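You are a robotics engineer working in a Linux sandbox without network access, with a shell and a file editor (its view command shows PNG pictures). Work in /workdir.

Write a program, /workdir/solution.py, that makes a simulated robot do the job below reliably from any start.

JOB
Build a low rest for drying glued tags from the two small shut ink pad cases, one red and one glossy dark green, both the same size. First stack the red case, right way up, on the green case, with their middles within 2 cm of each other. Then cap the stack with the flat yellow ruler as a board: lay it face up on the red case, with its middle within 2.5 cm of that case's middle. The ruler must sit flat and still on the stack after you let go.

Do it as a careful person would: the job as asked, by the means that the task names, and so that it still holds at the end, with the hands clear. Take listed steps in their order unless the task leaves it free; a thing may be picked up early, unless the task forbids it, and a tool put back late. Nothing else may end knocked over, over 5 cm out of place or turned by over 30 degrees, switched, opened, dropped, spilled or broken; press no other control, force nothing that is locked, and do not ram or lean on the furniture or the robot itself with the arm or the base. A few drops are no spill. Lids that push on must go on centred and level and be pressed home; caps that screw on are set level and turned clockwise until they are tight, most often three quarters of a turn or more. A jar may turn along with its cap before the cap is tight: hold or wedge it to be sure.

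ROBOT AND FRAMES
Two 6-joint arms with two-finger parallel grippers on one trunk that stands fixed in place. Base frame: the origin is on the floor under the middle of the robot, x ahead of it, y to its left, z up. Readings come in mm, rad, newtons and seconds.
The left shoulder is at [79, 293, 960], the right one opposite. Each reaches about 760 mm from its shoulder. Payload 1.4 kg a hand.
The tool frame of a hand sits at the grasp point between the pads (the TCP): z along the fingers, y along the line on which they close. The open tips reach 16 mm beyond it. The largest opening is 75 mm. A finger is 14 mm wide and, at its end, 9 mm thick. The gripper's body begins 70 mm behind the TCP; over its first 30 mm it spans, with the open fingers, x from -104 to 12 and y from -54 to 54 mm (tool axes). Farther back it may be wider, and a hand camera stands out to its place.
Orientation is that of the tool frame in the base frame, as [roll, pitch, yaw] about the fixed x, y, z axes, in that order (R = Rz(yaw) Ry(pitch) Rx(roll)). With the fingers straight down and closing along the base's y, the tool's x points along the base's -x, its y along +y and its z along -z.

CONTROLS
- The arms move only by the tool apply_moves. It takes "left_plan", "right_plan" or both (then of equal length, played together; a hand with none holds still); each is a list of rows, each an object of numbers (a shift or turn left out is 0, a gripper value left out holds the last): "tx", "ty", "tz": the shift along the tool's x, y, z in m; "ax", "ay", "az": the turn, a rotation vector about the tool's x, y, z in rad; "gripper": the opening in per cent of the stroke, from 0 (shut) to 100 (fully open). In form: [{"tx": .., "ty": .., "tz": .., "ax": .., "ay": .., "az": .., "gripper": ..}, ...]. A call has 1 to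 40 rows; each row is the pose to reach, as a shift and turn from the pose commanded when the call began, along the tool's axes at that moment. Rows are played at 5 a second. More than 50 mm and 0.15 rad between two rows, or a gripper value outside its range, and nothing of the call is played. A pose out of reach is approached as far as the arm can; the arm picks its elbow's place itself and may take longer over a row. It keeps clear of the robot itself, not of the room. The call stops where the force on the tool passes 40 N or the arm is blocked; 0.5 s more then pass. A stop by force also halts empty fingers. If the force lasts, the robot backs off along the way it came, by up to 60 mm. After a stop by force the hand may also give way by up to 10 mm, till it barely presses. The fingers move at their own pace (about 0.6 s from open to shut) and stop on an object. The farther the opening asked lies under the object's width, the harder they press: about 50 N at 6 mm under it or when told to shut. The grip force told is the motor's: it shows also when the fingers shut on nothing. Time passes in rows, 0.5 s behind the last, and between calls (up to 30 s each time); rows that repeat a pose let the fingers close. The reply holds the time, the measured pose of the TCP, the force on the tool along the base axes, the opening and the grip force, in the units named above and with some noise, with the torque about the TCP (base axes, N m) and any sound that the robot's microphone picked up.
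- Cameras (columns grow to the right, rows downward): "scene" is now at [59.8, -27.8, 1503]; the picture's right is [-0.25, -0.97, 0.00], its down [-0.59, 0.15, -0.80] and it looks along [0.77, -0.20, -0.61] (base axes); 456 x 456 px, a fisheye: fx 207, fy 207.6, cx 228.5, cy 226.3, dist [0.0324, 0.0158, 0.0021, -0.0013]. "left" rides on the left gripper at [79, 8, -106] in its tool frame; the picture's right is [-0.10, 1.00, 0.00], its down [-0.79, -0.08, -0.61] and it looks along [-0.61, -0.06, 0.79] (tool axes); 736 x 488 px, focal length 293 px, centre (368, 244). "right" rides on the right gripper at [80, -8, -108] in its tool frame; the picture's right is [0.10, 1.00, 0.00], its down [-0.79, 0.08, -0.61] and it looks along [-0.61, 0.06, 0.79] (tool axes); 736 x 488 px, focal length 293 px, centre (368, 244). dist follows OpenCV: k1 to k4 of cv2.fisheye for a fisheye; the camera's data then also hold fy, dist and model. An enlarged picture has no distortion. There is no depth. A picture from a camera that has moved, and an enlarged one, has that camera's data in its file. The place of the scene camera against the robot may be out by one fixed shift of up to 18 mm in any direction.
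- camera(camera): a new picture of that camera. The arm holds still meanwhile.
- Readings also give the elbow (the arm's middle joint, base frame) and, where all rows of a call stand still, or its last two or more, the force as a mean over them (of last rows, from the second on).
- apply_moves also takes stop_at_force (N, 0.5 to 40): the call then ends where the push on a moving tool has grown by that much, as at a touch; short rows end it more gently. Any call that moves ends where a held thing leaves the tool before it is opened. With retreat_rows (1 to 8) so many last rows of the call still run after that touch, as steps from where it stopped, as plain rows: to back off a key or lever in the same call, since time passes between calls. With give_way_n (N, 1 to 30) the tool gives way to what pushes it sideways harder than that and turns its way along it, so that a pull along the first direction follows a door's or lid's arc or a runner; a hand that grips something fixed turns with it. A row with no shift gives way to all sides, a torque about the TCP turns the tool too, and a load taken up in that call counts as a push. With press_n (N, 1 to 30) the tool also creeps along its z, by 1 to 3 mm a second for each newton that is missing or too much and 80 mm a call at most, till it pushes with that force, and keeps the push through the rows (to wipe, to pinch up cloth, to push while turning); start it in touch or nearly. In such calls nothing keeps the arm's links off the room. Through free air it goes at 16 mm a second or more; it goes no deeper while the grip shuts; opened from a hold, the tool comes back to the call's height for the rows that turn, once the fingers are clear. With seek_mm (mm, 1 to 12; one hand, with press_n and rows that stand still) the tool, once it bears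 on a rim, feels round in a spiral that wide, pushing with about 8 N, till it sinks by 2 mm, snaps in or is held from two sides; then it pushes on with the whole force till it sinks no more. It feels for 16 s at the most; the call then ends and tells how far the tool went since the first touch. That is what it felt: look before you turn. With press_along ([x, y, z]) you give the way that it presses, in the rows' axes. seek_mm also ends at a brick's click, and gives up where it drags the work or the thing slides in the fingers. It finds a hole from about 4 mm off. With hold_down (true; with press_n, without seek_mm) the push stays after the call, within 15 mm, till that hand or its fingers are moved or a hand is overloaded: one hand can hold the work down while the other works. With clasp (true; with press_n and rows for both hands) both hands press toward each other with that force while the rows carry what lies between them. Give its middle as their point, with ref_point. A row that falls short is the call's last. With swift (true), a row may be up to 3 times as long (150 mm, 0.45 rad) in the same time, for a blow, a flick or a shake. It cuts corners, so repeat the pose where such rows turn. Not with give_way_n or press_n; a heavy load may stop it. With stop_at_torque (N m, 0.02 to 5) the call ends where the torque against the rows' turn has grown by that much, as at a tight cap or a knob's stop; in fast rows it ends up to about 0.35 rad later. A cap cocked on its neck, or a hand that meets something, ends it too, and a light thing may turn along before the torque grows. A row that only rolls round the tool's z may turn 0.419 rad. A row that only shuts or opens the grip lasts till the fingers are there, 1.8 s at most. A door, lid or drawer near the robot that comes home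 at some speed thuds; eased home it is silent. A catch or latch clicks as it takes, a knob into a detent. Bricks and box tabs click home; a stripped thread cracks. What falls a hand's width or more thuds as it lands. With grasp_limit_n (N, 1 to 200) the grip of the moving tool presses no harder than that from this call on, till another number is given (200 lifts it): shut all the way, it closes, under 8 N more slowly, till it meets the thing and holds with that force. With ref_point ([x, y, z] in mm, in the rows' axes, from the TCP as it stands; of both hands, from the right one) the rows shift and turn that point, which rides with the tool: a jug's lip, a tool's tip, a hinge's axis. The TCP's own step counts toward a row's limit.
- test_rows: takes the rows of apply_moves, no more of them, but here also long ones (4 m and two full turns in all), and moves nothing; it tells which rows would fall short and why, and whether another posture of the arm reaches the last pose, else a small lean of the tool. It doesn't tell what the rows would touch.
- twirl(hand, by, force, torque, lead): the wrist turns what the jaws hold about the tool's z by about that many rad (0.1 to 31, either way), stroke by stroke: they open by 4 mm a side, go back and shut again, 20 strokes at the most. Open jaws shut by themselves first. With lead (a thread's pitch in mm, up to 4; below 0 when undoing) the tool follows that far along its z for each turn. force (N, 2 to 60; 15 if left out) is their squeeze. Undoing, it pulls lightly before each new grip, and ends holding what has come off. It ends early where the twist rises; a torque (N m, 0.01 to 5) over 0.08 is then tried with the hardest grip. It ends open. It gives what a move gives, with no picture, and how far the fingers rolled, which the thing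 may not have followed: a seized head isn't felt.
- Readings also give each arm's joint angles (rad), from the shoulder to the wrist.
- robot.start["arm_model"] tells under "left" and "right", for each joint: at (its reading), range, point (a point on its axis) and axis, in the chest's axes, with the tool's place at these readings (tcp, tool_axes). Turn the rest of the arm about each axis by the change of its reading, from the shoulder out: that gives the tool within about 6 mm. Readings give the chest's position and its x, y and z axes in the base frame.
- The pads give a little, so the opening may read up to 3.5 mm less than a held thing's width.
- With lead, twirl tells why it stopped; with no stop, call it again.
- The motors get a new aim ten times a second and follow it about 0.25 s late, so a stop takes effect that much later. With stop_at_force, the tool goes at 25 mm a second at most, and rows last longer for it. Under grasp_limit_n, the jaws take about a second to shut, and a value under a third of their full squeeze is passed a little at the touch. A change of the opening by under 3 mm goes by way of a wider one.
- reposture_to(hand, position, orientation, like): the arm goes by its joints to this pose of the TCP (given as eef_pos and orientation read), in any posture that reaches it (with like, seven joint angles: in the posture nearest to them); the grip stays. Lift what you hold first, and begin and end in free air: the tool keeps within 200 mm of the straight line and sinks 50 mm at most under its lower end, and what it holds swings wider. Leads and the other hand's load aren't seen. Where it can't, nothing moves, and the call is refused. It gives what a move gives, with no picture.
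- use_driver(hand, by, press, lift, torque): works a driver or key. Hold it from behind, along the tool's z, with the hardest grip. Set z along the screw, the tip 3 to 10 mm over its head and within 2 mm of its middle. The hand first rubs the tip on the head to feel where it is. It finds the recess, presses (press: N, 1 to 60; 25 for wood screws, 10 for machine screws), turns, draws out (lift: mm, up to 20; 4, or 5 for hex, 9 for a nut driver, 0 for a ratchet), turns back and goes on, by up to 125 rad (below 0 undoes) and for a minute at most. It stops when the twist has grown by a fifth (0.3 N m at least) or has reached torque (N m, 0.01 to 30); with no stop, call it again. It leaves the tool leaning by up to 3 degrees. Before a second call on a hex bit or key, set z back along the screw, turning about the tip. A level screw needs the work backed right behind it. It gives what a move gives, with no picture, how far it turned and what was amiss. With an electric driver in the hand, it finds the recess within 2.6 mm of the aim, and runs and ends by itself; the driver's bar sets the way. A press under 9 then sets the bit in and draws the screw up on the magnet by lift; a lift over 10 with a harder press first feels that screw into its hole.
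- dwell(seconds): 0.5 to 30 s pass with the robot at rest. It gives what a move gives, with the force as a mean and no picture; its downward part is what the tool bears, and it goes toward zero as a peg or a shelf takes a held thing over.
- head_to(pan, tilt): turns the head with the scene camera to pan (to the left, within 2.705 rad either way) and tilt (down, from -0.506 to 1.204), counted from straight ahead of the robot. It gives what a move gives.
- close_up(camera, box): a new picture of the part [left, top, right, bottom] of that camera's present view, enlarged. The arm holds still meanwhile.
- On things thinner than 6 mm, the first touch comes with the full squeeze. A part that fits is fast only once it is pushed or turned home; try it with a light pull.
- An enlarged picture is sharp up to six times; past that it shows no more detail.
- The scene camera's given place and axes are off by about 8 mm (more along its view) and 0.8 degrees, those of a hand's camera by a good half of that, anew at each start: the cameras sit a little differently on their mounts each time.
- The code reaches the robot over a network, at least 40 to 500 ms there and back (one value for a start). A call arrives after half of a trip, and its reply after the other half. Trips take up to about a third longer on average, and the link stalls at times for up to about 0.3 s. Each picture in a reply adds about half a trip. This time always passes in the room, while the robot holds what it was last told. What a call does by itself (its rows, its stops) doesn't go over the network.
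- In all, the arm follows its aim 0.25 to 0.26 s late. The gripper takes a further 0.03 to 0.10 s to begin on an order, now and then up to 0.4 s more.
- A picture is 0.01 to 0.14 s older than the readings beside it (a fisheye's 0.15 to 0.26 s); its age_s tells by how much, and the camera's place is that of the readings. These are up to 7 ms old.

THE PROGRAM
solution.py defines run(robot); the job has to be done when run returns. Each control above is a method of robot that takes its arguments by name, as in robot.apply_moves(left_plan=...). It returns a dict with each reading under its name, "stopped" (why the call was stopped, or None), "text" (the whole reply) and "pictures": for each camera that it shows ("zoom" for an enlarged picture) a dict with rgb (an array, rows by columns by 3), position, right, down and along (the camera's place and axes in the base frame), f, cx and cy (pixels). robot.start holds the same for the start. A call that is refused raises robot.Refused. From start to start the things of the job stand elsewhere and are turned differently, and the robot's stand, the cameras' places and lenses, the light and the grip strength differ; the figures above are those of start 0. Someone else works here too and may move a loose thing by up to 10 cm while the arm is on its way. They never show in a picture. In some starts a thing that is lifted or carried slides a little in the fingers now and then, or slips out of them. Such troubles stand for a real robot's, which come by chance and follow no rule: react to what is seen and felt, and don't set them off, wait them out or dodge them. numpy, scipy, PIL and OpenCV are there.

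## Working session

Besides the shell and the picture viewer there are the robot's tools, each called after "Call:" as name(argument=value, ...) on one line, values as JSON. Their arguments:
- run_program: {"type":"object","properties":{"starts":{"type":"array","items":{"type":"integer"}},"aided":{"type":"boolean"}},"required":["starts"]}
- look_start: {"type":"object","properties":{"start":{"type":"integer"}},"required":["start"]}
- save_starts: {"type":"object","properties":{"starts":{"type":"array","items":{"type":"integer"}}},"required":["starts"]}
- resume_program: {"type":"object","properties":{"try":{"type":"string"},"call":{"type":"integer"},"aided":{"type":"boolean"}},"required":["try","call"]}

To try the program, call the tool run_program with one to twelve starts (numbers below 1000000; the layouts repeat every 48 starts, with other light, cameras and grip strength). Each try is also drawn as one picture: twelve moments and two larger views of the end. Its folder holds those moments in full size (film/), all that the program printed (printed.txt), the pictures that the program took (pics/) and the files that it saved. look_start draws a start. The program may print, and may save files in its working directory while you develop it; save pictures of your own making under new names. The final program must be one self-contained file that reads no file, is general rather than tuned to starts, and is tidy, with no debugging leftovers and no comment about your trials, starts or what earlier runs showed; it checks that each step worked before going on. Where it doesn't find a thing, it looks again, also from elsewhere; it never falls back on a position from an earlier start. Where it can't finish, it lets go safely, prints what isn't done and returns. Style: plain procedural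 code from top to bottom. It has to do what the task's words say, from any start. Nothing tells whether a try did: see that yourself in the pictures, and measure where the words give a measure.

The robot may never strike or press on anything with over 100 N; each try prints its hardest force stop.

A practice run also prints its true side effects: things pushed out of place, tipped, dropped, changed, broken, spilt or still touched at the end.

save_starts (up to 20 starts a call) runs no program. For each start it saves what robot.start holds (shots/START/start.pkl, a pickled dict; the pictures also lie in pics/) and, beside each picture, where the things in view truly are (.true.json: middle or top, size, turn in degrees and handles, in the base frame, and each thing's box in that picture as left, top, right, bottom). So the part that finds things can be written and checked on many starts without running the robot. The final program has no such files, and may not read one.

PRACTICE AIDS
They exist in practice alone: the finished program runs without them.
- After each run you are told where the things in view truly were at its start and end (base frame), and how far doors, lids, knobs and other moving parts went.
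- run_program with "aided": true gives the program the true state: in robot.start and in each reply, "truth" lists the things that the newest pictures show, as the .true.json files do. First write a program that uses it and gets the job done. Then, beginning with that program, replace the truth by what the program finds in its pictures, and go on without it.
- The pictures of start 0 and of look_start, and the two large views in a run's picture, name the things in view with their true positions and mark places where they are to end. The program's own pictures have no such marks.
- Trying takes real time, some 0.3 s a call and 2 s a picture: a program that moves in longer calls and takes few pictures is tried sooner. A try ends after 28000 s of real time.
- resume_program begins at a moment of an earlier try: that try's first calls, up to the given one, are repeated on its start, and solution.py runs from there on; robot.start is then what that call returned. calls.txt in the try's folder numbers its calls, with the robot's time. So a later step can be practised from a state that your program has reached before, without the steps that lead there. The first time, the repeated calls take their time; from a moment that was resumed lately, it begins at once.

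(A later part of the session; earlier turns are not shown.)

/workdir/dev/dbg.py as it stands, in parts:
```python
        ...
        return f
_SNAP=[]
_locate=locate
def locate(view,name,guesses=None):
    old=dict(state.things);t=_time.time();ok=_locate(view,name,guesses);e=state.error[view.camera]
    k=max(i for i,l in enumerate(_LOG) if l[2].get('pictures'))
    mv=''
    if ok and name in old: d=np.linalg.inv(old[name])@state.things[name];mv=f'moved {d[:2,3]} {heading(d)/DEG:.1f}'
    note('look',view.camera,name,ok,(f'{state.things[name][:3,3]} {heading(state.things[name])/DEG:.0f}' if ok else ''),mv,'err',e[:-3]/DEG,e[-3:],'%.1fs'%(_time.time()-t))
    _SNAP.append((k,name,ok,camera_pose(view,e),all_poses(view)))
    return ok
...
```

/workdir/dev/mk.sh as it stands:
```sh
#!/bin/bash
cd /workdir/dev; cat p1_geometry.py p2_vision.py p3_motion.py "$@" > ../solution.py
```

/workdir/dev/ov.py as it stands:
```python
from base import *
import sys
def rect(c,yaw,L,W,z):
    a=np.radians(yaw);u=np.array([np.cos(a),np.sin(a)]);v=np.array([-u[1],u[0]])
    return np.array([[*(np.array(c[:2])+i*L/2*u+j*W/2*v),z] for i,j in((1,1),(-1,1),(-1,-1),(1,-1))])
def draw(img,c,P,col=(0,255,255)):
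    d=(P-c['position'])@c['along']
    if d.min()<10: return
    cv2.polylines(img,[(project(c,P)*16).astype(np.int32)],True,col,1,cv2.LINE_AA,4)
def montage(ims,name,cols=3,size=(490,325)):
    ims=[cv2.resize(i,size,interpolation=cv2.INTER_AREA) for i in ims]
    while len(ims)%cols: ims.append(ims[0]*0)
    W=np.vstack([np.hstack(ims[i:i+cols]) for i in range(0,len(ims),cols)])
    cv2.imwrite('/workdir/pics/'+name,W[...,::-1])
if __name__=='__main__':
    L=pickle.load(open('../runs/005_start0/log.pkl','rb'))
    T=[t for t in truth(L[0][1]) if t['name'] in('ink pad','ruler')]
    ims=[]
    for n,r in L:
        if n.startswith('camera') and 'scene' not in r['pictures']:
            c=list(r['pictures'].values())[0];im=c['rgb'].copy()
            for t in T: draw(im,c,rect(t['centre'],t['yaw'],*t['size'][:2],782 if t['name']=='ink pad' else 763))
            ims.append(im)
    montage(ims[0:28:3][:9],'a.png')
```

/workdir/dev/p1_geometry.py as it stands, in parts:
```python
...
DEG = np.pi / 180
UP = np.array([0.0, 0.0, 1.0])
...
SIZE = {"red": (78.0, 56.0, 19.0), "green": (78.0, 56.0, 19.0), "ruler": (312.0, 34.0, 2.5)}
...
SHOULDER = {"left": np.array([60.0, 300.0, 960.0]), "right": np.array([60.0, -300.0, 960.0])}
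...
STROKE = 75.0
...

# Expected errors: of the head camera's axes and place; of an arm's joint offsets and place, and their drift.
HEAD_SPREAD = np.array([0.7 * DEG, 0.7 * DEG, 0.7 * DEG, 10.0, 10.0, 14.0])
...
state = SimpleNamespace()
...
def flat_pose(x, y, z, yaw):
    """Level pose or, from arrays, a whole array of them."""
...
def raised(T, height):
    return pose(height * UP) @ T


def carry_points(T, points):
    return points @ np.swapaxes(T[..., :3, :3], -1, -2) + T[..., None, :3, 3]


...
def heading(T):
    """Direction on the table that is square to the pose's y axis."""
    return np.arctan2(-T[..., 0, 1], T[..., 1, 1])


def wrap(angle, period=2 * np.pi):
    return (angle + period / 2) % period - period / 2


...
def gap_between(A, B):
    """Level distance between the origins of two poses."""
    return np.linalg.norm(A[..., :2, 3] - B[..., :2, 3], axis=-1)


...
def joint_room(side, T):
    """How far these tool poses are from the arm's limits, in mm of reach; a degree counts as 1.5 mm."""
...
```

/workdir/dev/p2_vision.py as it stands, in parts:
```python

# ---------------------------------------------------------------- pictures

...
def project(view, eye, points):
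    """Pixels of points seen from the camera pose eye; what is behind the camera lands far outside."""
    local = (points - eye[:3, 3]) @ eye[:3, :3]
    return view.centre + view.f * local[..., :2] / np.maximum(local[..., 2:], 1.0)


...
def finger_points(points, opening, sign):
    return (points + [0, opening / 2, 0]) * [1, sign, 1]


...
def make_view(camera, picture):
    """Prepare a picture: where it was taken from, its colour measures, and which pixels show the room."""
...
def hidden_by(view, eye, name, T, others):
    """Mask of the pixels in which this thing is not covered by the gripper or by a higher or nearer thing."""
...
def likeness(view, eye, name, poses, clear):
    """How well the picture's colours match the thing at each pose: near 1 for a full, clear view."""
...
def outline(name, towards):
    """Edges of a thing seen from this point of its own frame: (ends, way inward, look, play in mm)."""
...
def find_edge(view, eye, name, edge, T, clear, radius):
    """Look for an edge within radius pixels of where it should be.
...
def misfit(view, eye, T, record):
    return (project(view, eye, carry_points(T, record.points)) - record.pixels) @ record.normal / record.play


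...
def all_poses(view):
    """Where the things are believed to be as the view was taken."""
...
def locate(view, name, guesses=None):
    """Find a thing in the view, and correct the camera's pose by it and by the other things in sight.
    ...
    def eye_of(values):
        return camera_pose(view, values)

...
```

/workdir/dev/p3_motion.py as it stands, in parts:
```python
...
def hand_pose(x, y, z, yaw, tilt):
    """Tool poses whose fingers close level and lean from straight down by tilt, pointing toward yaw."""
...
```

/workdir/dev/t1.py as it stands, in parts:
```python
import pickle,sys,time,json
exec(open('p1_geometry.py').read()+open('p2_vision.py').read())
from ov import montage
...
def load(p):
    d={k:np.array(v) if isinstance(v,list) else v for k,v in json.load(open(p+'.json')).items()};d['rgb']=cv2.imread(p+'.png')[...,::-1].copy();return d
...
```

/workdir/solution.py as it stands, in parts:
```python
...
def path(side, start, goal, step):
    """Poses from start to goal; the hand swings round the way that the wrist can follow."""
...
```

Call:
run_program(starts=[1])

```text
start 1: the program ran to its end; ended at 185 s after 163 calls; force stops 1, the hardest at 43 N; side effects: none; picture: runs/008_start1/film.png
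truly, at the start (base frame, mm): ink pad middle [441.0, -57.0, 768.0], turned -96.0 degrees; ink pad middle [580.0, -112.0, 768.0], turned 173.0 degrees; ruler middle [503.0, 141.0, 761.0], turned -54.0 degrees; red ink pad lid middle [439.0, -56.0, 778.0], turned to -0.0 degrees (shut 0.0, open 150.0); green ink pad lid middle [580.0, -110.0, 778.0], turned to -0.0 degrees (shut 0.0, open 150.0); card scrap middle [445.0, 325.0, 760.0], turned -31.0 degrees; black card strip middle [564.0, 246.0, 760.0]; gift tag middle [336.0, 435.0, 760.0], turned 53.0 degrees; patterned paper strip middle [637.0, 210.0, 761.0]; gift tag middle [276.0, 488.0, 760.0], turned 40.0 degrees; journal card middle [421.0, 506.0, 760.0], turned -49.0 degrees
truly, at the end (base frame, mm): ink pad middle [441.0, -57.0, 768.0], turned -96.0 degrees; ink pad middle [580.0, -112.0, 768.0], turned 173.0 degrees; ruler middle [503.0, 141.0, 761.0], turned -54.0 degrees; gift tag middle [336.0, 435.0, 760.0], turned 53.0 degrees; gift tag middle [276.0, 488.0, 760.0], turned 40.0 degrees; gift tag middle [226.0, 552.0, 760.0], turned 57.0 degrees; journal card middle [421.0, 506.0, 760.0], turned -49.0 degrees; journal card middle [357.0, 576.0, 760.0], turned -40.0 degrees; card scrap middle [445.0, 325.0, 760.0], turned -31.0 degrees; journal card middle [283.0, 636.0, 760.0], turned -52.0 degrees; corner rounder lever middle [552.0, 474.0, 809.0], turned to -0.0 degrees (shut 0.0, open 16.0); corner rounder middle [541.0, 463.0, 783.0], turned -45.0 degrees; rubber stamp middle [502.0, 594.0, 773.0], turned -41.0 degrees; black card strip middle [564.0, 246.0, 760.0]; pencil middle [368.0, 792.0, 764.0], turned 43.0 degrees
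truly, parts that move: red ink pad lid turns from 0 (shut) to 150 (open) degrees: -0 at the start, -0 to -0 on the way, -0 at the end; green ink pad lid turns from 0 (shut) to 150 (open) degrees: -0 at the start, -0 to -0 on the way, -0 at the end; corner rounder lever turns from 0 (shut) to 16 (open) degrees: -0 at the start, -0 to -0 on the way, -0 at the end; finished flipbook cover turns from 0 (shut) to 160 (open) degrees: -0 at the start, -0 to -0 on the way, -0 at the end; finished flipbook flap turns from -8 (shut) to 150 (open) degrees: -0 at the start, -0 to -0 on the way, -0 at the end; corner rounder punch slides from 0 (shut) to 7 (open) mm: -0 at the start, -0 to -0 on the way, -0 at the end
```

```bash
cd /workdir; cat runs/008_start1/notes.txt; ls runs/008_start1
```

```text
[6] look scene red True [430.4 -46.5 760. ] 84  err [ 0.  0. -0.] [-0.2 -0.9 -2.8] 0.4s
[7] look scene green True [ 568.3 -101.6  760. ] -8  err [-0.3 -0.   0. ] [ 0.7 -4.7 -3.5] 0.3s
[8] look scene ruler True [492.4 152.7 760. ] 126  err [-0.3 -0.   0.1] [ 0.4 -4.9 -3.4] 0.3s
[10] look left ruler False   err [0. 0. 0. 0.] [0. 0. 0.] 0.4s
[10] mount True [-3.7  0.3 -4.7]
[13] look left red False   err [0. 0. 0. 0.] [0. 0. 0.] 0.7s
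[21] look left red False   err [0. 0. 0. 0.] [0. 0. 0.] 0.1s
[22] left 0 aim 9.60 miss [ 0.3 -1.2 -6.8] [ 0.1 -0.3  0.1] [0.0, 0.5, -1.5]
[23] left 0 aim 7.60 miss [-0.6 -0.3 -6.4] [ 0.1 -0.   0.1] [-0.1, 0.6, -0.8]
[24] left 0 aim 5.60 miss [-1.1  0.5 -6.5] [0.1 0.2 0.1] [-0.9, 0.2, 0.1]
[25] left 0 aim 3.60 miss [-2.3  1.5 -5.8] [0.2 0.6 0.1] [-0.3, -0.9, 0.5]
[26] left 0 aim 1.60 miss [-3.4  2.3 -5.6] [0.2 0.8 0.1] [-1.9, 1.5, 2.0]
[27] left 0 aim -0.40 miss [-4.1  2.9 -4. ] [0.3 1.  0.1] [0.2, -0.7, 2.5]
[28] left 0 aim -2.40 miss [-3.9  2.9 -2.2] [0.3 1.  0.1] [0.0, -1.7, 1.6]
[29] left 0 aim -4.40 miss [-4.4  3.3 -1.5] [0.3 1.1 0.1] [1.9, -1.3, 2.6]
[30] left 0 aim -6.40 miss [-4.4  3.3 -1.3] [0.3 1.1 0.1] [0.5, -0.6, 4.4]
[31] left 0 aim -8.40 miss [-4.2  3.5 -1.3] [0.3 1.1 0.1] [-0.3, -0.5, 4.6]
[32] look left red False   err [0. 0. 0. 0.] [0. 0. 0.] 0.2s
[32] after [-4.2  3.5 -1.3] [0.3 1.1 0.1]
[35] look left red False   err [0. 0. 0. 0.] [0. 0. 0.] 0.8s
[41] look left red False   err [0. 0. 0. 0.] [0. 0. 0.] 0.8s
[42] left 15 aim 5.77 miss [ 0.1 -0.3 -7.7] [-0.2 -0.2 -0. ] [-1.3, 0.7, 2.0]
[43] left 15 aim 3.77 miss [-0.3 -0.3 -6.4] [-0.2 -0.1 -0. ] [-1.9, 1.9, 1.3]
[44] left 15 aim 1.77 miss [-0.4  0.1 -4.2] [-0.2 -0.2  0.1] [-1.1, 0.8, 0.1]
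[45] left 15 aim -0.23 miss [-0.9  0.4 -2.8] [-0.2 -0.1  0.1] [-1.2, 0.9, 2.2]
[46] left 15 aim -2.23 miss [-2.6  1.7 -2.1] [-0.1  0.3 -0. ] [-1.1, 0.2, 0.7]
[47] left 15 aim -4.23 miss [-2.3  1.4 -0.9] [-0.1  0.2 -0. ] [-2.6, 1.1, 4.2]
[48] left 15 aim -6.23 miss [-2.2  1.5 -0.9] [-0.1  0.2 -0. ] [-2.4, 0.7, 4.9]
[49] left 15 aim -8.23 miss [-2.1  1.6 -0.8] [-0.1  0.2 -0. ] [-2.1, 1.3, 4.5]
[50] left 15 aim -10.23 miss [-2.2  1.4 -0.7] [-0.1  0.2 -0. ] [-1.4, 0.3, 5.9]
[51] left 15 aim -12.23 miss [-1.9  1.8 -0.6] [-0.1  0.2 -0. ] [-1.4, 1.0, 8.7]
[52] look left red False   err [0. 0. 0. 0.] [0. 0. 0.] 0.6s
[52] after [-1.9  1.8 -0.6] [-0.1  0.2 -0. ]
[55] look left red False   err [0. 0. 0. 0.] [0. 0. 0.] 0.6s
[63] look left red True [ 547.3 -212.3  760. ] 83 moved [-152.6 -134.5] -0.7 err [ 0.  -6.  -2.1  3.6] [-2.5  3.5  2.9] 0.8s
[64] left 30 aim 22.85 miss [-21.7   5.4 -20.1] [ 3.1  5.5 -4.3] [0.1, -0.4, -0.4]
[65] left 30 aim 20.85 miss [-22.9   6.8 -20.7] [ 3.3  5.7 -4.2] [0.8, 0.0, 0.7]
[66] left 30 aim 18.85 miss [-23.7   7.  -21. ] [ 3.2  6.  -4.3] [-0.7, 1.2, 2.0]
[67] left 30 aim 16.85 miss [-24.8   7.6 -20.8] [ 3.3  6.2 -4.3] [-1.4, 1.3, 2.4]
[68] left 30 aim 14.85 miss [-25.    7.6 -19.5] [ 3.4  6.2 -4.2] [-0.7, -0.5, 1.7]
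[69] left 30 aim 12.85 miss [-25.6   8.2 -18.3] [ 3.3  6.4 -4.3] [0.6, 0.7, 1.6]
[70] left 30 aim 10.85 miss [-25.7   8.3 -15.3] [ 3.3  6.4 -4.3] [1.1, -0.1, 1.9]
[71] left 30 aim 8.85 miss [-25.4   8.1 -14.3] [ 3.3  6.4 -4.3] [-0.6, -0.4, 1.0]
[72] left 30 aim 6.85 miss [-25.2   8.7 -13.7] [ 3.3  6.5 -4.3] [-0.5, 0.7, 3.7]
[73] left 30 aim 4.85 miss [-25.4   8.5 -13.6] [ 3.3  6.5 -4.2] [-1.8, 2.8, 6.8]
[74] look left red False   err [ 0.  -6.  -2.1  3.6] [-2.5  3.5  2.9] 0.7s
[74] after [-25.4   8.5 -13.6] [ 3.3  6.5 -4.2]
[77] look left red False   err [ 0.  -6.  -2.1  3.6] [-2.5  3.5  2.9] 0.7s
[80] STOPPED stopped in row 2 (left hand): the force on the tool passed its limit at 43 N (the readings are from after the stop); the commanded pose is now the measured one
[81] look left red False   err [ 0.  -6.  -2.1  3.6] [-2.5  3.5  2.9] 0.2s
[82] left 45 aim 16.78 miss [ -2.2   1.4 -18.7] [-0.1  1.5  0.4] [-2.4, 1.5, 7.4]
[83] left 45 aim 14.78 miss [ -2.1   1.6 -18.5] [-0.1  1.6  0.4] [-3.3, 3.1, 10.5]
[84] left 45 aim 12.78 miss [ -1.9   1.8 -18.3] [-0.1  1.5  0.3] [-4.5, 5.5, 14.4]
[85] left 45 aim 10.78 miss [ -2.    1.9 -18.1] [-0.   1.8  0.3] [-6.4, 5.7, 17.0]
[86] left 45 aim 8.78 miss [ -2.    1.8 -17.9] [-0.1  1.8  0.3] [-8.1, 7.3, 20.6]
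[87] left 45 aim 6.78 miss [ -1.9   1.7 -17.8] [-0.1  1.9  0.3] [-10.3, 10.0, 24.7]
[88] left 45 aim 4.78 miss [ -2.1   1.1 -17.8] [0.  2.2 0.4] [-11.1, 9.2, 25.8]
[89] left 45 aim 2.78 miss [ -2.1   1.  -17.6] [0.  2.3 0.3] [-12.6, 11.2, 29.7]
[90] left 45 aim 0.78 miss [ -1.5   0.4 -16.7] [-0.1  2.4  0.4] [-14.6, 11.6, 31.8]
[91] left 45 aim -1.22 miss [ -0.4   0.4 -14.4] [-0.1  1.9  0.6] [-13.8, 13.3, 33.3]
[92] look left red False   err [ 0.  -6.  -2.1  3.6] [-2.5  3.5  2.9] 0.1s
[92] after [ -0.4   0.4 -14.4] [-0.1  1.9  0.6]
[96] look right red False   err [0. 0. 0. 0.] [0. 0. 0.] 0.1s
[96] mount True [-0.6  1.4 -5.6]
[97] skip 0
[99] look right green True [ 571.3 -102.4  760. ] -7 moved [ 3.1 -0.4] 0.5 err [ 0.4 -1.6  1.8 -0.9] [-14.3  10.1   1.8] 0.3s
[106] look right green True [ 571.9 -100.8  760. ] -7 moved [0.4 1.7] -0.0 err [ 0.4 -1.8  1.6 -1. ] [-15.5   9.1   0.3] 1.0s
[107] right 15 aim 12.95 miss [-0.7  1.5 -6.2] [-0.1  0.4  0. ] [0.7, 0.2, -1.6]
[108] right 15 aim 10.95 miss [-2.4  1.3 -6.2] [-0.4  0.6  0.1] [2.2, -0.6, -0.3]
[109] right 15 aim 8.95 miss [-2.9  1.8 -6.1] [-0.5  0.6  0.1] [3.2, 0.2, 0.3]
[110] right 15 aim 6.95 miss [-2.6  1.6 -3.8] [-0.5  0.6  0.2] [-1.4, -0.3, -0.1]
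[111] right 15 aim 4.95 miss [-2.7  2.  -3.8] [-0.6  0.7  0.1] [-1.7, -0.1, -0.7]
[112] right 15 aim 2.95 miss [-3.9  1.8 -3.7] [-0.8  0.9  0.2] [-0.7, -0.3, 0.6]
[113] right 15 aim 0.95 miss [-3.9  2.1 -3.6] [-0.8  0.9  0.2] [-2.2, 0.2, 0.4]
[114] right 15 aim -1.05 miss [-4.7  2.3 -1.9] [-1.   1.1  0.2] [2.1, -0.4, 2.6]
[115] right 15 aim -3.05 miss [-4.9  2.1 -1.1] [-1.1  1.1  0.2] [-0.2, 0.4, 1.4]
[116] right 15 aim -5.05 miss [-5.5  1.7 -0.9] [-1.2  1.2  0.2] [0.4, 0.5, 1.8]
[117] look right green True [572.9 -93.7 760. ] -8 moved [0.1 7.2] -0.4 err [ 0.3 -2.   1.5 -1.2] [-15.5  10.   -2.9] 0.7s
[117] after [-6.6  1.2  2.1] [-1.2  1.5  0.4]
[120] look right green False   err [ 0.3 -2.   1.5 -1.2] [-15.5  10.   -2.9] 0.5s
[128] look right green False   err [ 0.3 -2.   1.5 -1.2] [-15.5  10.   -2.9] 0.6s
[129] right 30 aim 12.41 miss [ 0.5 -0.5 -6.3] [ 0.1 -0.1 -0. ] [2.6, 0.4, -0.8]
[130] right 30 aim 10.41 miss [ 0.4 -0.6 -6.2] [ 0.1 -0.1 -0. ] [-0.2, -1.0, -0.9]
[131] right 30 aim 8.41 miss [-0.7 -0.3 -6.2] [-0.1  0.1  0.1] [1.8, -0.6, -0.1]
[132] right 30 aim 6.41 miss [-1.2 -0.2 -6.2] [-0.2  0.2  0.1] [0.8, 0.2, 0.1]
[133] right 30 aim 4.41 miss [-1.7 -0.2 -6.3] [-0.2  0.3  0.2] [-0.5, 0.1, 1.2]
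[134] right 30 aim 2.41 miss [-3.2  0.2 -6.4] [-0.5  0.5  0.3] [0.8, -0.7, 1.8]
[135] right 30 aim 0.41 miss [-2.3  0.1 -4.7] [-0.5  0.5  0.3] [-0.4, -0.6, 1.6]
[136] right 30 aim -1.59 miss [-3.1 -0.1 -3.8] [-0.7  0.6  0.4] [1.3, -0.4, 1.6]
[137] right 30 aim -3.59 miss [-2.6 -0.5 -1.1] [-0.5  0.5  0.4] [-1.0, -0.2, 1.9]
[138] right 30 aim -5.59 miss [-3.3 -0.3  0.5] [-0.6  0.6  0.4] [-0.6, -1.5, 1.5]
[139] look right green False   err [ 0.3 -2.   1.5 -1.2] [-15.5  10.   -2.9] 0.6s
[139] after [-3.3 -0.3  0.5] [-0.6  0.6  0.4]
[142] look right green False   err [ 0.3 -2.   1.5 -1.2] [-15.5  10.   -2.9] 0.9s
[150] look right green False   err [ 0.3 -2.   1.5 -1.2] [-15.5  10.   -2.9] 0.1s
[151] right 45 aim 15.77 miss [-0.8  0.7 -8.8] [-0.1  0.2  0.2] [4.3, -1.4, -1.6]
[152] right 45 aim 13.77 miss [-2.   0.3 -8.9] [-0.3  0.4  0.5] [4.1, -1.9, -0.6]
[153] right 45 aim 11.77 miss [-2.4  0.3 -8.6] [-0.4  0.6  0.6] [3.0, -0.9, 0.3]
[154] right 45 aim 9.77 miss [-2.4  0.3 -7.9] [-0.5  0.5  0.6] [3.8, -0.8, 1.0]
[155] right 45 aim 7.77 miss [-2.7  0.5 -7.7] [-0.6  0.6  0.7] [1.9, -0.3, 1.0]
[156] right 45 aim 5.77 miss [-3.5  0.7 -8. ] [-0.7  0.8  0.8] [-0.1, 0.0, 1.7]
[157] right 45 aim 3.77 miss [-4.9  0.6 -8. ] [-0.9  1.   1.1] [-0.7, 0.0, 1.5]
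[158] right 45 aim 1.77 miss [-4.2  1.  -6.3] [-0.9  1.   1. ] [-0.5, 0.5, 1.0]
[159] right 45 aim -0.23 miss [-4.5  0.3 -3.8] [-0.9  1.   1.1] [-0.9, -0.6, 1.6]
[160] right 45 aim -2.23 miss [-4.5  1.  -1.8] [-0.9  0.9  1. ] [-0.3, -0.4, 1.7]
[161] look right green False   err [ 0.3 -2.   1.5 -1.2] [-15.5  10.   -2.9] 0.2s
[161] after [-4.5  1.  -1.8] [-0.9  0.9  1. ]
calls.txt
film
film.png
log.pkl
notes.txt
pics
printed.txt
snap.pkl
solution.py
```

```bash
cd /workdir/dev; cat > show.py <<'E'
import pickle,sys
exec(open('p1_geometry.py').read()+open('p2_vision.py').read())
from ov import montage
import glob
def rundir(a): return glob.glob(f'../runs/{a}*')[0]
def overlay(pic,eye,poses,z=1):
    v=SimpleNamespace(f=pic['f'],centre=np.array([pic['cx'],pic['cy']]));im=pic['rgb'].copy()
    if z>1: im=cv2.resize(im,None,fx=z,fy=z,interpolation=cv2.INTER_CUBIC)
    for n,T in poses.items():
        for e in outline(n,(np.linalg.inv(T)@eye)[:3,3]):
            P=carry_points(T,e[0][0]+np.linspace(0,1,20)[:,None]*(e[0][1]-e[0][0]));P=P[(P-eye[:3,3])@eye[:3,2]>10]
            cv2.polylines(im,[((project(v,eye,P)*z+(z-1)/2)*16).astype(np.int32)],False,(0,255,255),1,cv2.LINE_AA,4)
    return im
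if __name__=='__main__':
    d=rundir(sys.argv[1]);L=pickle.load(open(d+'/log.pkl','rb'));S=pickle.load(open(d+'/snap.pkl','rb'))
    want=[int(a) for a in sys.argv[2:]];ims=[]
    for s in {s[0]:s for s in S}.values():
        k,name,ok,eye,poses=s[:5]
        if want and k not in want: continue
        pic=list(L[k][2]['pictures'].values())[0];im=overlay(pic,eye,poses)
        if im.shape[1]<700: im=cv2.copyMakeBorder(im,0,488-im.shape[0],0,736-im.shape[1],0)
        cv2.putText(im,f'{k} {name} {ok}',(5,30),0,1,(255,0,255),2);ims.append(im)
    n=len(ims);montage(ims,'a.png',*((1,(1104,732)) if n==1 else (2,(736,488)) if n<=4 else (3,(520,345)) if n<=9 else (4,(400,265))))
E
python show.py 008 11 14 22 36 42 56 64 97 100 118 121 143
```

```text
Traceback (most recent call last):
  File "/workdir/dev/show.py", line 23, in <module>
    n=len(ims);montage(ims,'a.png',*((1,(1104,732)) if n==1 else (2,(736,488)) if n<=4 else (3,(520,345)) if n<=9 else (4,(400,265))))
               ~~~~~~~^^^^^^^^^^^^^^^^^^^^^^^^^^^^^^^^^^^^^^^^^^^^^^^^^^^^^^^^^^^^^^^^^^^^^^^^^^^^^^^^^^^^^^^^^^^^^^^^^^^^^^^^^^^^^^^^
  File "/workdir/dev/ov.py", line 13, in montage
    W=np.vstack([np.hstack(ims[i:i+cols]) for i in range(0,len(ims),cols)])
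ValueError: need at least one array to concatenate
```

```bash
cd /workdir/dev; python -c "
import pickle;print([s[0] for s in pickle.load(open('../runs/008_start1/snap.pkl','rb'))])"
```

```text
[6, 7, 8, 10, 13, 21, 32, 35, 41, 52, 55, 63, 74, 77, 81, 92, 96, 99, 106, 117, 120, 128, 139, 142, 150, 161]
```

```bash
cd /workdir/dev; python show.py 008 10 13 21 35 41 55 63 96 99 117 120 142
```

```text
(no output)
```

View /workdir/pics/a.png

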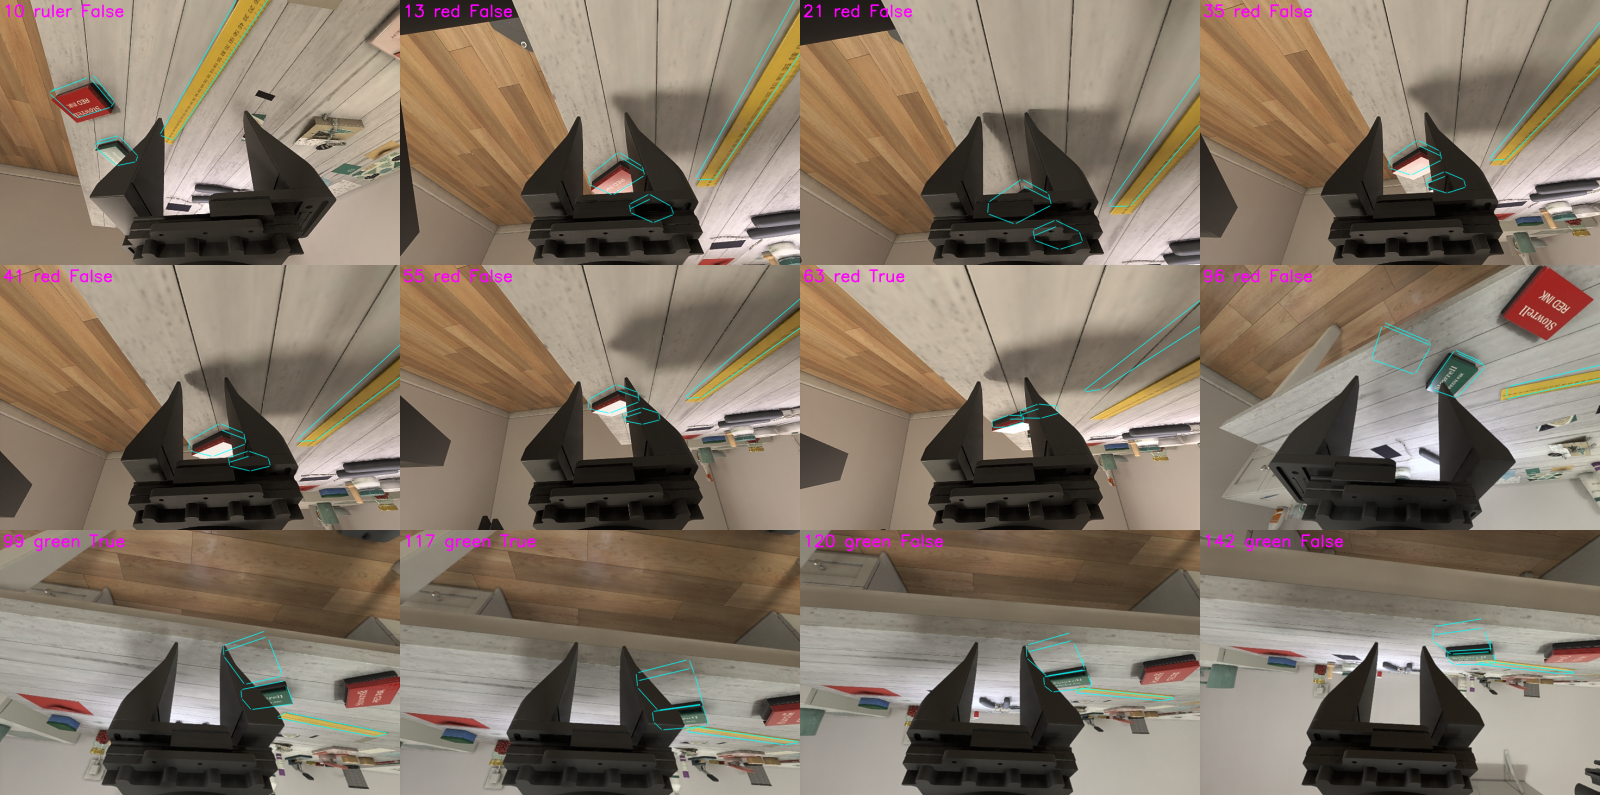

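```bash
cd /workdir/dev; cat > replay.py <<'E'
# replay a run's log offline with the current code: python replay.py RUN [stop_call]
import pickle,sys,glob,os
d=os.path.abspath(glob.glob(f'/workdir/runs/{sys.argv[1]}*')[0]);L=pickle.load(open(d+'/log.pkl','rb'))
class R:
    replay=True;start=L[0][2];Refused=KeyError;i=0
    def __getattr__(s,n):
        def f(**k):
            R.i+=1
            if R.i>=len(L) or L[R.i][0]!=n or (len(sys.argv)>2 and R.i>int(sys.argv[2])): raise SystemExit(f'replay ends at {R.i} {n}')
            return L[R.i][2]
        return f
os.makedirs('/workdir/runs/rep',exist_ok=True);os.chdir('/workdir/runs/rep')
if os.path.islink('log.pkl'): os.remove('log.pkl')
os.symlink(d+'/log.pkl','log.pkl')
g={};exec(open('/workdir/solution.py').read(),g);g['run'](R())
E
python - <<'E'
s=open('dbg.py').read()
s=s.replace("    old=dict(state.things);t=","    bef=_state();old=dict(state.things);t=")
s=s.replace("all_poses(view)))","all_poses(view),bef,view.camera,guesses))")
s=s.replace("_SNAP=[]","""_SNAP=[]
import copy as _cp
def _state():
    d={k:_cp.deepcopy(v) for k,v in vars(state).items() if k not in('robot','reply','head_picture','wide')}
    d['reply']={k:v for k,v in state.reply.items() if k!='pictures'};return d""")
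open('dbg.py','w').write(s)
E
cat > look.py <<'E'
# re-run one look from its snapshot: python look.py RUN CALL [name] [zoom box l t r b]
import pickle,sys,glob
exec(open('p1_geometry.py').read()+open('p2_vision.py').read())
from ov import montage
np.set_printoptions(suppress=True,linewidth=200,precision=1)
def restore(L,s):
    import copy
    vars(state).update(copy.deepcopy(s[5]));pic=list(L[s[0]][2]['pictures'].values())[0]
    return pic,make_view(s[6],pic)
if __name__=='__main__':
    d=glob.glob(f'../runs/{sys.argv[1]}*')[0];L=pickle.load(open(d+'/log.pkl','rb'));S=pickle.load(open(d+'/snap.pkl','rb'))
    s=[s for s in S if s[0]==int(sys.argv[2]) and (len(sys.argv)<4 or s[1]==sys.argv[3])][0]
    pic,v=restore(L,s);ims=[];_fit=fit;_merit=merit
    def fit(view,eye_of,start,error,cov,things,others,radii):
        T0={n:t.T for n,t in things.items()}
        r=_fit(view,eye_of,start,error,cov,things,others,radii);eye=eye_of(r[0]);z=2
        im=pic['rgb'].copy();im[view.clear==0]//=2;im=cv2.resize(im,None,fx=z,fy=z,interpolation=cv2.INTER_CUBIC)
        print('fit',r[0][:-3]/DEG,r[0][-3:]);box=[]
        for n,t in things.items():
            cl=hidden_by(view,eye,n,t.T,{**others,**{k:q.T for k,q in things.items()}});txt=[]
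            for e in outline(n,(np.linalg.inv(t.T)@eye)[:3,3]):
                rec=find_edge(view,eye,n,e,t.T,cl,3)
                m=None if rec is None or rec.pixels is None else misfit(view,eye,t.T,rec)
                col=(90,90,255) if rec is None else (255,0,255) if m is None else (0,255,255) if abs(m).max()<2.2 else (255,128,0)
                txt.append(e[2][:3]+(':-' if rec is None else ':no' if m is None else str(m)))
                P=carry_points(t.T,e[0][0]+np.linspace(0,1,20)[:,None]*(e[0][1]-e[0][0]));P=P[(P-eye[:3,3])@eye[:3,2]>10]
                px=project(view,eye,P)*z+(z-1)/2;box.append(px)
                cv2.polylines(im,[(px*16).astype(np.int32)],False,col,1,cv2.LINE_AA,4)
            print('  ',n,t.T[:3,3],'%.1f'%(heading(t.T)/DEG),t.matched,t.in_sight,'like %.2f merit %.2f'%(likeness(view,eye,n,t.T[None],cl)[0],_merit(view,eye,n,t,others)),' '.join(txt))
        B=np.clip(np.vstack(box),0,np.array(im.shape[1::-1]));lo,hi=B.min(0)-40,B.max(0)+40;c=(lo+hi)/2;h=max((hi-lo)[1],(hi-lo)[0]/1.5)/2
        ims.append(cv2.warpAffine(im,np.array([[1,0,1.5*h-c[0]],[0,1,h-c[1]]]),(int(3*h),int(2*h))))
        return r
    print('held' if s[1]=='held' else 'locate',(check_hold(v) if s[1]=='held' else locate(v,s[1],s[7])))
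    n=len(ims)
    if n: montage(ims[:6],'a.png',*((1,(1050,700)) if n==1 else (2,(750,500)) if n<=4 else (3,(525,350))))
E
./mk.sh e4.py dbg.py; python replay.py 008 12; python look.py rep 10
```

```text
fit [ 0.   0.4  0.2 -0.3] [ 0.3  0.1 -5. ]
   ruler [492.3 152.7 760. ] 125.6 2 2 like 0.77 merit 0.00 top:- col[-0.2 -0.1] top[-8.5 -9. ] top[-0.1 -0.1]
fit [ 0.   0.5  0.1 -0.3] [ 0.3  0.1 -5. ]
   ruler [492.3 152.7 760. ] 125.6 2 2 like 0.77 merit 0.00 top:- col[-0.2 -0.1] top[-8.3 -8.7] top[-0.1 -0. ]
locate Falsereplay ends at 13 camera
```

View /workdir/pics/a.png

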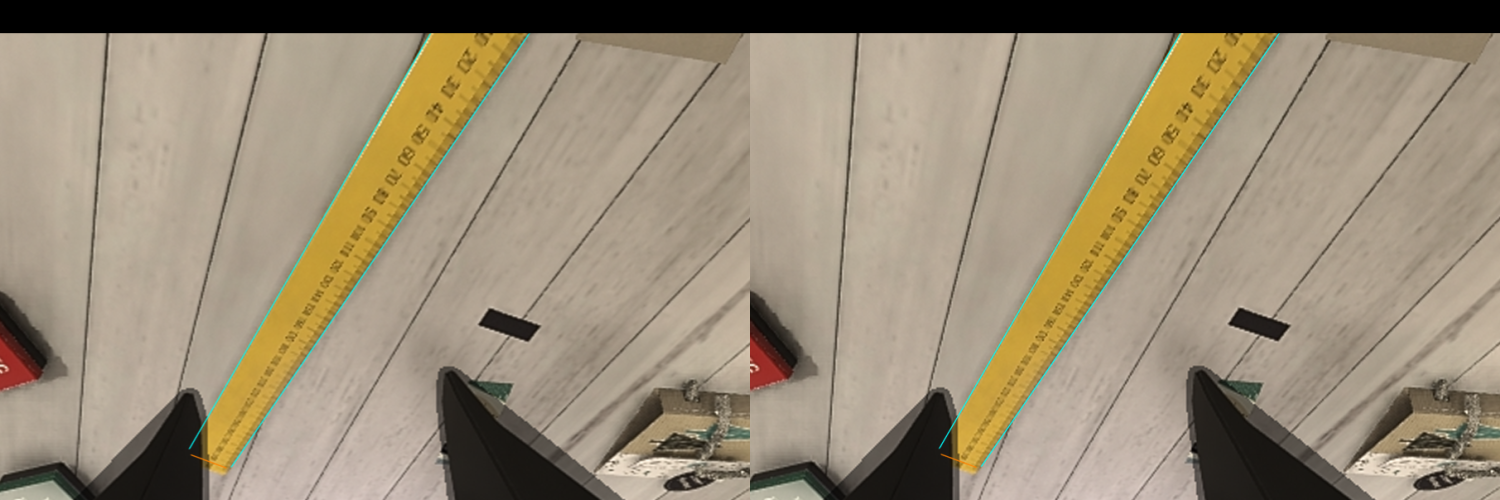

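```bash
cd /workdir/dev; cat > p4_plan.py <<'E'

# ---------------------------------------------------------------- planning

def grid(*axes):
    return [values.ravel() for values in np.meshgrid(*axes)]


def grips(name):
    """Ways to hold a thing across its width, as tool poses in its frame, and a cost for each."""
    farthest = GRIP_RANGE[name]
    flip, back, tilt = grid([0, np.pi], np.linspace(-0.6, 1, 9) * farthest,
                            DEG * np.array([-20, -10, 0, 10, 20, 28, 35, 40, 44, 47, 50]))
    height = TIP_CLEARANCE[name] + TIP_REACH * np.cos(tilt) + TIP_HALF_WIDTH * np.abs(np.sin(tilt))
    poses = flat_pose(0, 0, 0, flip) @ hand_pose(TIP_REACH * -np.sin(tilt) - back, 0, height, 0, tilt)
    return poses, (back / farthest) ** 2 + (tilt / (50 * DEG)) ** 4 + np.maximum(-tilt, 0)


def penalty(margin, scale):
    return np.where(margin > 2, 4 * np.exp(-np.maximum(margin, 0) / scale), np.inf)


def distance_to(name, T, points):
    length, width, height = SIZE[name]
    local = carry_points(np.linalg.inv(T), points) - height / 2 * UP
    return np.linalg.norm(np.maximum(np.abs(local) - np.array([length, width, height]) / 2, 0), axis=-1)


def hand_cost(side, name, tools, crowded=True):
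    """Cost of having the hand at these poses: by its reach and, if crowded, by its nearness to other things."""
    cost = penalty(joint_room(side, tools), 10.0)
    if crowded:
        fingers = [np.c_[finger_points(FINGER_BALLS[:, :3], OPENING[name], sign), FINGER_BALLS[:, 3]] for sign in (-1, 1)]
        balls, reached = np.vstack(fingers + [BODY_BALLS]), np.isfinite(cost)
        points = carry_points(tools[reached], balls[:, :3])
        for other, T in state.things.items():
            if other != name and not rests_on(name, other):
                cost[reached] += penalty((distance_to(other, T, points) - balls[:, 3]).min(-1) + 2, 5.0)
    return cost


def rests_on(name, other):
    return gap_between(state.things[name], state.things[other]) < 45 and state.things[name][2, 3] > state.things[other][2, 3] + 10


def goals_on(side, support):
    """Poses for a thing on top of the support, and their costs: it may stop a little short of the middle."""
    T = state.things[support]
    short, yaw = grid([0, 4, 8], np.arange(0, np.pi, 5 * DEG))
    towards = SHOULDER[side] - T[:3, 3]
    x, y = T[:2, 3, None] + short * towards[:2, None] / np.linalg.norm(towards[:2])
    yaw = np.r_[yaw, yaw + np.pi] + heading(T)
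    return flat_pose(np.tile(x, 2), np.tile(y, 2), T[2, 3] + SIZE[support][2], yaw), np.tile(short / 6, 2) ** 2


def choose(name, support, sides):
    """The cheapest way to take a thing straight to its support."""
    tools, costs = grips(name)
    plans = []
    for side in sides:
        goals, goal_costs = goals_on(side, support)
        total = (costs + hand_cost(side, name, state.things[name] @ tools)
                 + goal_costs[:, None] + hand_cost(side, name, goals[:, None] @ tools, crowded=False))
        goal, grip = np.unravel_index(total.argmin(), total.shape)
        plans.append(SimpleNamespace(side=side, grip=tools[grip], goal=goals[goal], cost=total.min()))
    return min(plans, key=lambda plan: plan.cost)
E
python - <<'E'
s=open('p1_geometry.py').read()
s=s.replace('''# Expected errors''','''TIP_REACH, TIP_HALF_WIDTH = 14.0, 6.0
# Balls (x, y, z, radius) that fill a finger, and the gripper's body with its camera.
FINGER_BALLS = np.array([[3, 4, 11, 4], [-3, 4, 11, 4], [2, 6, -8, 6], [-15, 6, -10, 6], [-2, 10, -35, 10], [-33, 10, -35, 10]])
BODY_BALLS = np.array([[x, y, -84, 18] for x in (-88, -46, -4) for y in (-38, 0, 38)] + [[80, y, -107, 16] for y in (-8, 8)])

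# How things are taken.
OPENING = {"red": STROKE, "ruler": 60.0}
GRIP_RANGE = {"red": 22.0, "ruler": 90.0}  # farthest grip from the thing's middle
TIP_CLEARANCE = {"red": 4.0, "ruler": 0.0}  # height of the fingertips over the thing's underside

# Expected errors''')
open('p1_geometry.py','w').write(s)
E
cat > pl.py <<'E'
import pickle,sys,time,json
exec(open('p1_geometry.py').read()+open('p2_vision.py').read()+open('p3_motion.py').read()+open('p4_plan.py').read())
np.set_printoptions(suppress=True,linewidth=200,precision=0)
def layout(i):
    T=json.load(open(f'../shots/{i}/pics/000_scene.true.json'))['things']
    for f in('left','right'): T+=json.load(open(f'../shots/{i}/pics/000_{f}.true.json'))['things']
    out={}
    for c in('red','green'):
        lid=[t for t in T if t['name']==c+' ink pad lid'][0]
        t=min([t for t in T if t['name']=='ink pad'],key=lambda t:np.hypot(*(np.array(t['centre'])-lid['centre'])[:2]))
        out[c]=flat_pose(*t['centre'][:2],760,t['yaw']*DEG)
    t=[t for t in T if t['name']=='ruler'][0];out['ruler']=flat_pose(*t['centre'][:2],760,t['yaw']*DEG)
    return out
def desc(p):
    g=p.grip;tilt=np.arctan2(g[2,0]*-1,-g[2,2]);d=np.array([np.cos(heading(g)),np.sin(heading(g))])
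    return f'{p.side[0]} cost {p.cost:5.1f} tilt {tilt/DEG:3.0f} back {-g[:2,3]@d-14*np.sin(tilt):4.0f}'
if __name__=='__main__':
  state.error={s:np.zeros(7) for s in SHOULDER}
  for i in range(32):
    state.things=layout(i);t=time.time()
    p=choose('red','green',SHOULDER);state.things['red']=raised(state.things['green'],19)
    o=''
    for r in(30,60,90,120):
        GRIP_RANGE['ruler']=r;o+=' | '+desc(choose('ruler','red',SHOULDER))
    print(i,'%.0f'%np.linalg.norm(state.things['green'][:2,3]-SHOULDER['right'][:2]),desc(p),o)
E
time python pl.py
```

```text
0 688 l cost   inf tilt -20 back  -13  | l cost   inf tilt -20 back  -18 | l cost   2.4 tilt  50 back   60 | l cost   1.8 tilt  50 back   72 | l cost   1.3 tilt  44 back   96
1 553 r cost   0.1 tilt  28 back    0  | l cost   1.0 tilt  47 back    6 | l cost   0.8 tilt  44 back   24 | l cost   0.7 tilt  40 back   36 | l cost   0.6 tilt  40 back   48
2 520 r cost   0.1 tilt  20 back    0  | r cost   0.0 tilt  20 back    0 | r cost   0.0 tilt  20 back    0 | r cost   0.0 tilt  20 back    0 | r cost   0.0 tilt  20 back    0Traceback (most recent call last):
  File "/workdir/dev/pl.py", line 20, in <module>
    state.things=layout(i);t=time.time()
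                 ~~~~~~^^^
  File "/workdir/dev/pl.py", line 9, in layout
    lid=[t for t in T if t['name']==c+' ink pad lid'][0]
        ~~~~~~~~~~~~~~~~~~~~~~~~~~~~~~~~~~~~~~~~~~~~~^^^
IndexError: list index out of range

real	0m2.021s
user	0m1.956s
sys	0m0.263s
```

```bash
cd /workdir/dev; python - <<'E'
s=open('pl.py').read()
a=s.index("    for c in('red','green'):");b=s.index("    t=[t for t in T if t['name']=='ruler']")
s=s[:a]+'''    pads=list({tuple(t['centre']):t for t in T if t['name']=='ink pad'}.values())
    for c,o in(('red','green'),('green','red')):
        lid=[t for t in T if t['name']==c+' ink pad lid']
        if not lid: continue
        pads.sort(key=lambda t:np.hypot(*(np.array(t['centre'])-lid[0]['centre'])[:2]))
        for n,t in zip((c,o),pads): out[n]=flat_pose(*t['centre'][:2],760,t['yaw']*DEG)
    if len(out)<2: return None
    if not [t for t in T if t['name']=='ruler']: return None
'''+s[b:]
s=s.replace("t=time.time()\n","t=time.time()\n    if not state.things: print(i,'-');continue\n    pos=state.things['red'][:2,3],heading(state.things['red'])/DEG\n").replace("desc(p),o)","pos[0],'%4.0f'%wrap(pos[1],180),desc(p),o)").replace("(30,60,90,120)","(30,60,90)")
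s=s.replace("return f'{p.side[0]} cost","return 'none'.ljust(29) if p.cost==np.inf else f'{p.side[0]} cost")
open('pl.py','w').write(s)
E
time python pl.py
```

```text
0 688 [483.  45.]  -40 none                           | none                          | l cost   2.4 tilt  50 back   60 | l cost   1.8 tilt  50 back   72
1 553 [441. -57.]   84 r cost   0.1 tilt  28 back    0  | l cost   1.0 tilt  47 back    6 | l cost   0.8 tilt  44 back   24 | l cost   0.7 tilt  40 back   36
2 520 [486.  15.]   61 r cost   0.1 tilt  20 back    0  | r cost   0.0 tilt  20 back    0 | r cost   0.0 tilt  20 back    0 | r cost   0.0 tilt  20 back    0
3 668 [532.  43.]   80 r cost   1.1 tilt  47 back    4  | l cost   2.5 tilt  50 back   30 | l cost   1.7 tilt  50 back   36 | l cost   1.3 tilt  47 back   54
4 699 [ 598. -129.]   54 r cost   2.1 tilt  50 back   13  | l cost   1.7 tilt  50 back   18 | l cost   1.3 tilt  47 back   36 | l cost   1.1 tilt  44 back   54
5 522 [594.  48.]    6 l cost   0.8 tilt  44 back    4  | r cost   0.1 tilt  28 back    0 | r cost   0.1 tilt  28 back    0 | r cost   0.1 tilt  28 back    0
6 591 [ 519. -175.]  -56 r cost   0.3 tilt  35 back    0  | r cost   0.3 tilt  35 back    0 | r cost   0.3 tilt  35 back    0 | r cost   0.2 tilt  28 back   18
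7 629 [390.  61.]  -13 r cost   0.5 tilt  40 back    4  | l cost   0.7 tilt  44 back    0 | l cost   0.6 tilt  40 back   12 | l cost   0.5 tilt  35 back   36
8 679 [ 498. -153.]  -37 r cost   1.3 tilt  50 back    4  | none                          | none                          | none                         
9 668 [467.  11.]   46 r cost   1.1 tilt  47 back    4  | none                          | l cost   2.6 tilt  50 back   60 | l cost   1.8 tilt  50 back   72
10 624 [512.  -6.]   82 r cost   0.5 tilt  40 back    0  | r cost   0.5 tilt  40 back    6 | r cost   0.5 tilt  35 back   24 | r cost   0.4 tilt  35 back   18
11 620 [422. -22.]   87 r cost   0.5 tilt  40 back    0  | r cost   0.5 tilt  40 back    0 | r cost   0.5 tilt  35 back   12 | r cost   0.4 tilt  35 back   18
12 626 [496. -15.]   71 r cost   0.5 tilt  40 back    0  | r cost   0.5 tilt  40 back    6 | r cost   0.5 tilt  40 back   12 | r cost   0.4 tilt  35 back   36
13 643 [457.  16.]  -48 r cost   1.5 tilt  40 back    4  | r cost   0.7 tilt  44 back    6 | r cost   0.6 tilt  40 back   24 | r cost   0.5 tilt  35 back   36
14 680 [ 552. -110.]   40 r cost   1.3 tilt  50 back    4  | none                          | l cost   2.4 tilt  50 back   60 | l cost   1.8 tilt  50 back   72
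15 701 [583. -20.]   40 r cost   2.2 tilt  50 back   18  | l cost   1.0 tilt  47 back    6 | l cost   0.8 tilt  44 back   24 | l cost   0.7 tilt  40 back   36
16 717 [555. -77.]   25 r cost   3.7 tilt  50 back   22  | r cost   2.9 tilt  50 back   30 | r cost   1.8 tilt  50 back   48 | r cost   1.4 tilt  44 back   72
17 590 [496.   1.]   81 r cost   0.3 tilt  35 back    0  | l cost   0.8 tilt  44 back    6 | l cost   0.7 tilt  40 back   24 | l cost   0.6 tilt  40 back   36
18 496 [397. -86.]  -42 r cost   0.0 tilt  20 back    0  | r cost   0.0 tilt  20 back    0 | r cost   0.0 tilt  20 back    0 | r cost   0.0 tilt  20 back    0
19 598 [302.  36.]   63 r cost   0.3 tilt  35 back    0  | l cost   0.5 tilt  40 back    0 | l cost   0.5 tilt  35 back   24 | l cost   0.4 tilt  35 back   18
20 582 [382. -31.]   -1 r cost   0.3 tilt  35 back    0  | none                          | l cost   2.6 tilt  50 back   60 | l cost   1.8 tilt  50 back   72
21 674 [611.  57.]  -67 none                           | r cost   1.2 tilt  47 back   12 | r cost   1.0 tilt  44 back   24 | r cost   0.8 tilt  40 back   54
22 -
23 617 [476.   1.]  -36 r cost   0.5 tilt  40 back    0  | r cost   0.5 tilt  40 back    0 | r cost   0.4 tilt  35 back   12 | r cost   0.3 tilt  35 back   18
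24 703 [548. -33.]   11 l cost   0.9 tilt  47 back    4  | l cost   1.4 tilt  44 back    6 | l cost   1.4 tilt  40 back   24 | r cost   1.2 tilt  44 back   54
25 687 [479. -49.]   24 r cost   1.5 tilt  50 back    9  | none                          | none                          | l cost   3.1 tilt  50 back   90
26 620 [431.  25.]   63 r cost   0.5 tilt  40 back    0  | r cost   0.5 tilt  40 back    0 | r cost   0.4 tilt  35 back   12 | r cost   0.4 tilt  35 back   18
27 562 [453.  52.]   -2 r cost   0.1 tilt  28 back    0  | r cost   0.1 tilt  28 back    0 | r cost   0.1 tilt  28 back    0 | r cost   0.1 tilt  28 back    0
28 627 [427. -73.]  -74 r cost   0.5 tilt  40 back    0  | r cost   0.5 tilt  40 back    6 | r cost   0.5 tilt  40 back   12 | r cost   0.5 tilt  35 back   36
29 597 [657.  47.]  -14 none                           | r cost   0.3 tilt  35 back    6 | r cost   0.3 tilt  35 back   12 | r cost   0.3 tilt  35 back   18
30 715 [474. 117.]    7 r cost   3.5 tilt  50 back   22  | none                          | none                          | l cost   3.5 tilt  50 back   90
31 -
real	0m12.778s
user	0m11.435s
sys	0m1.519s
```

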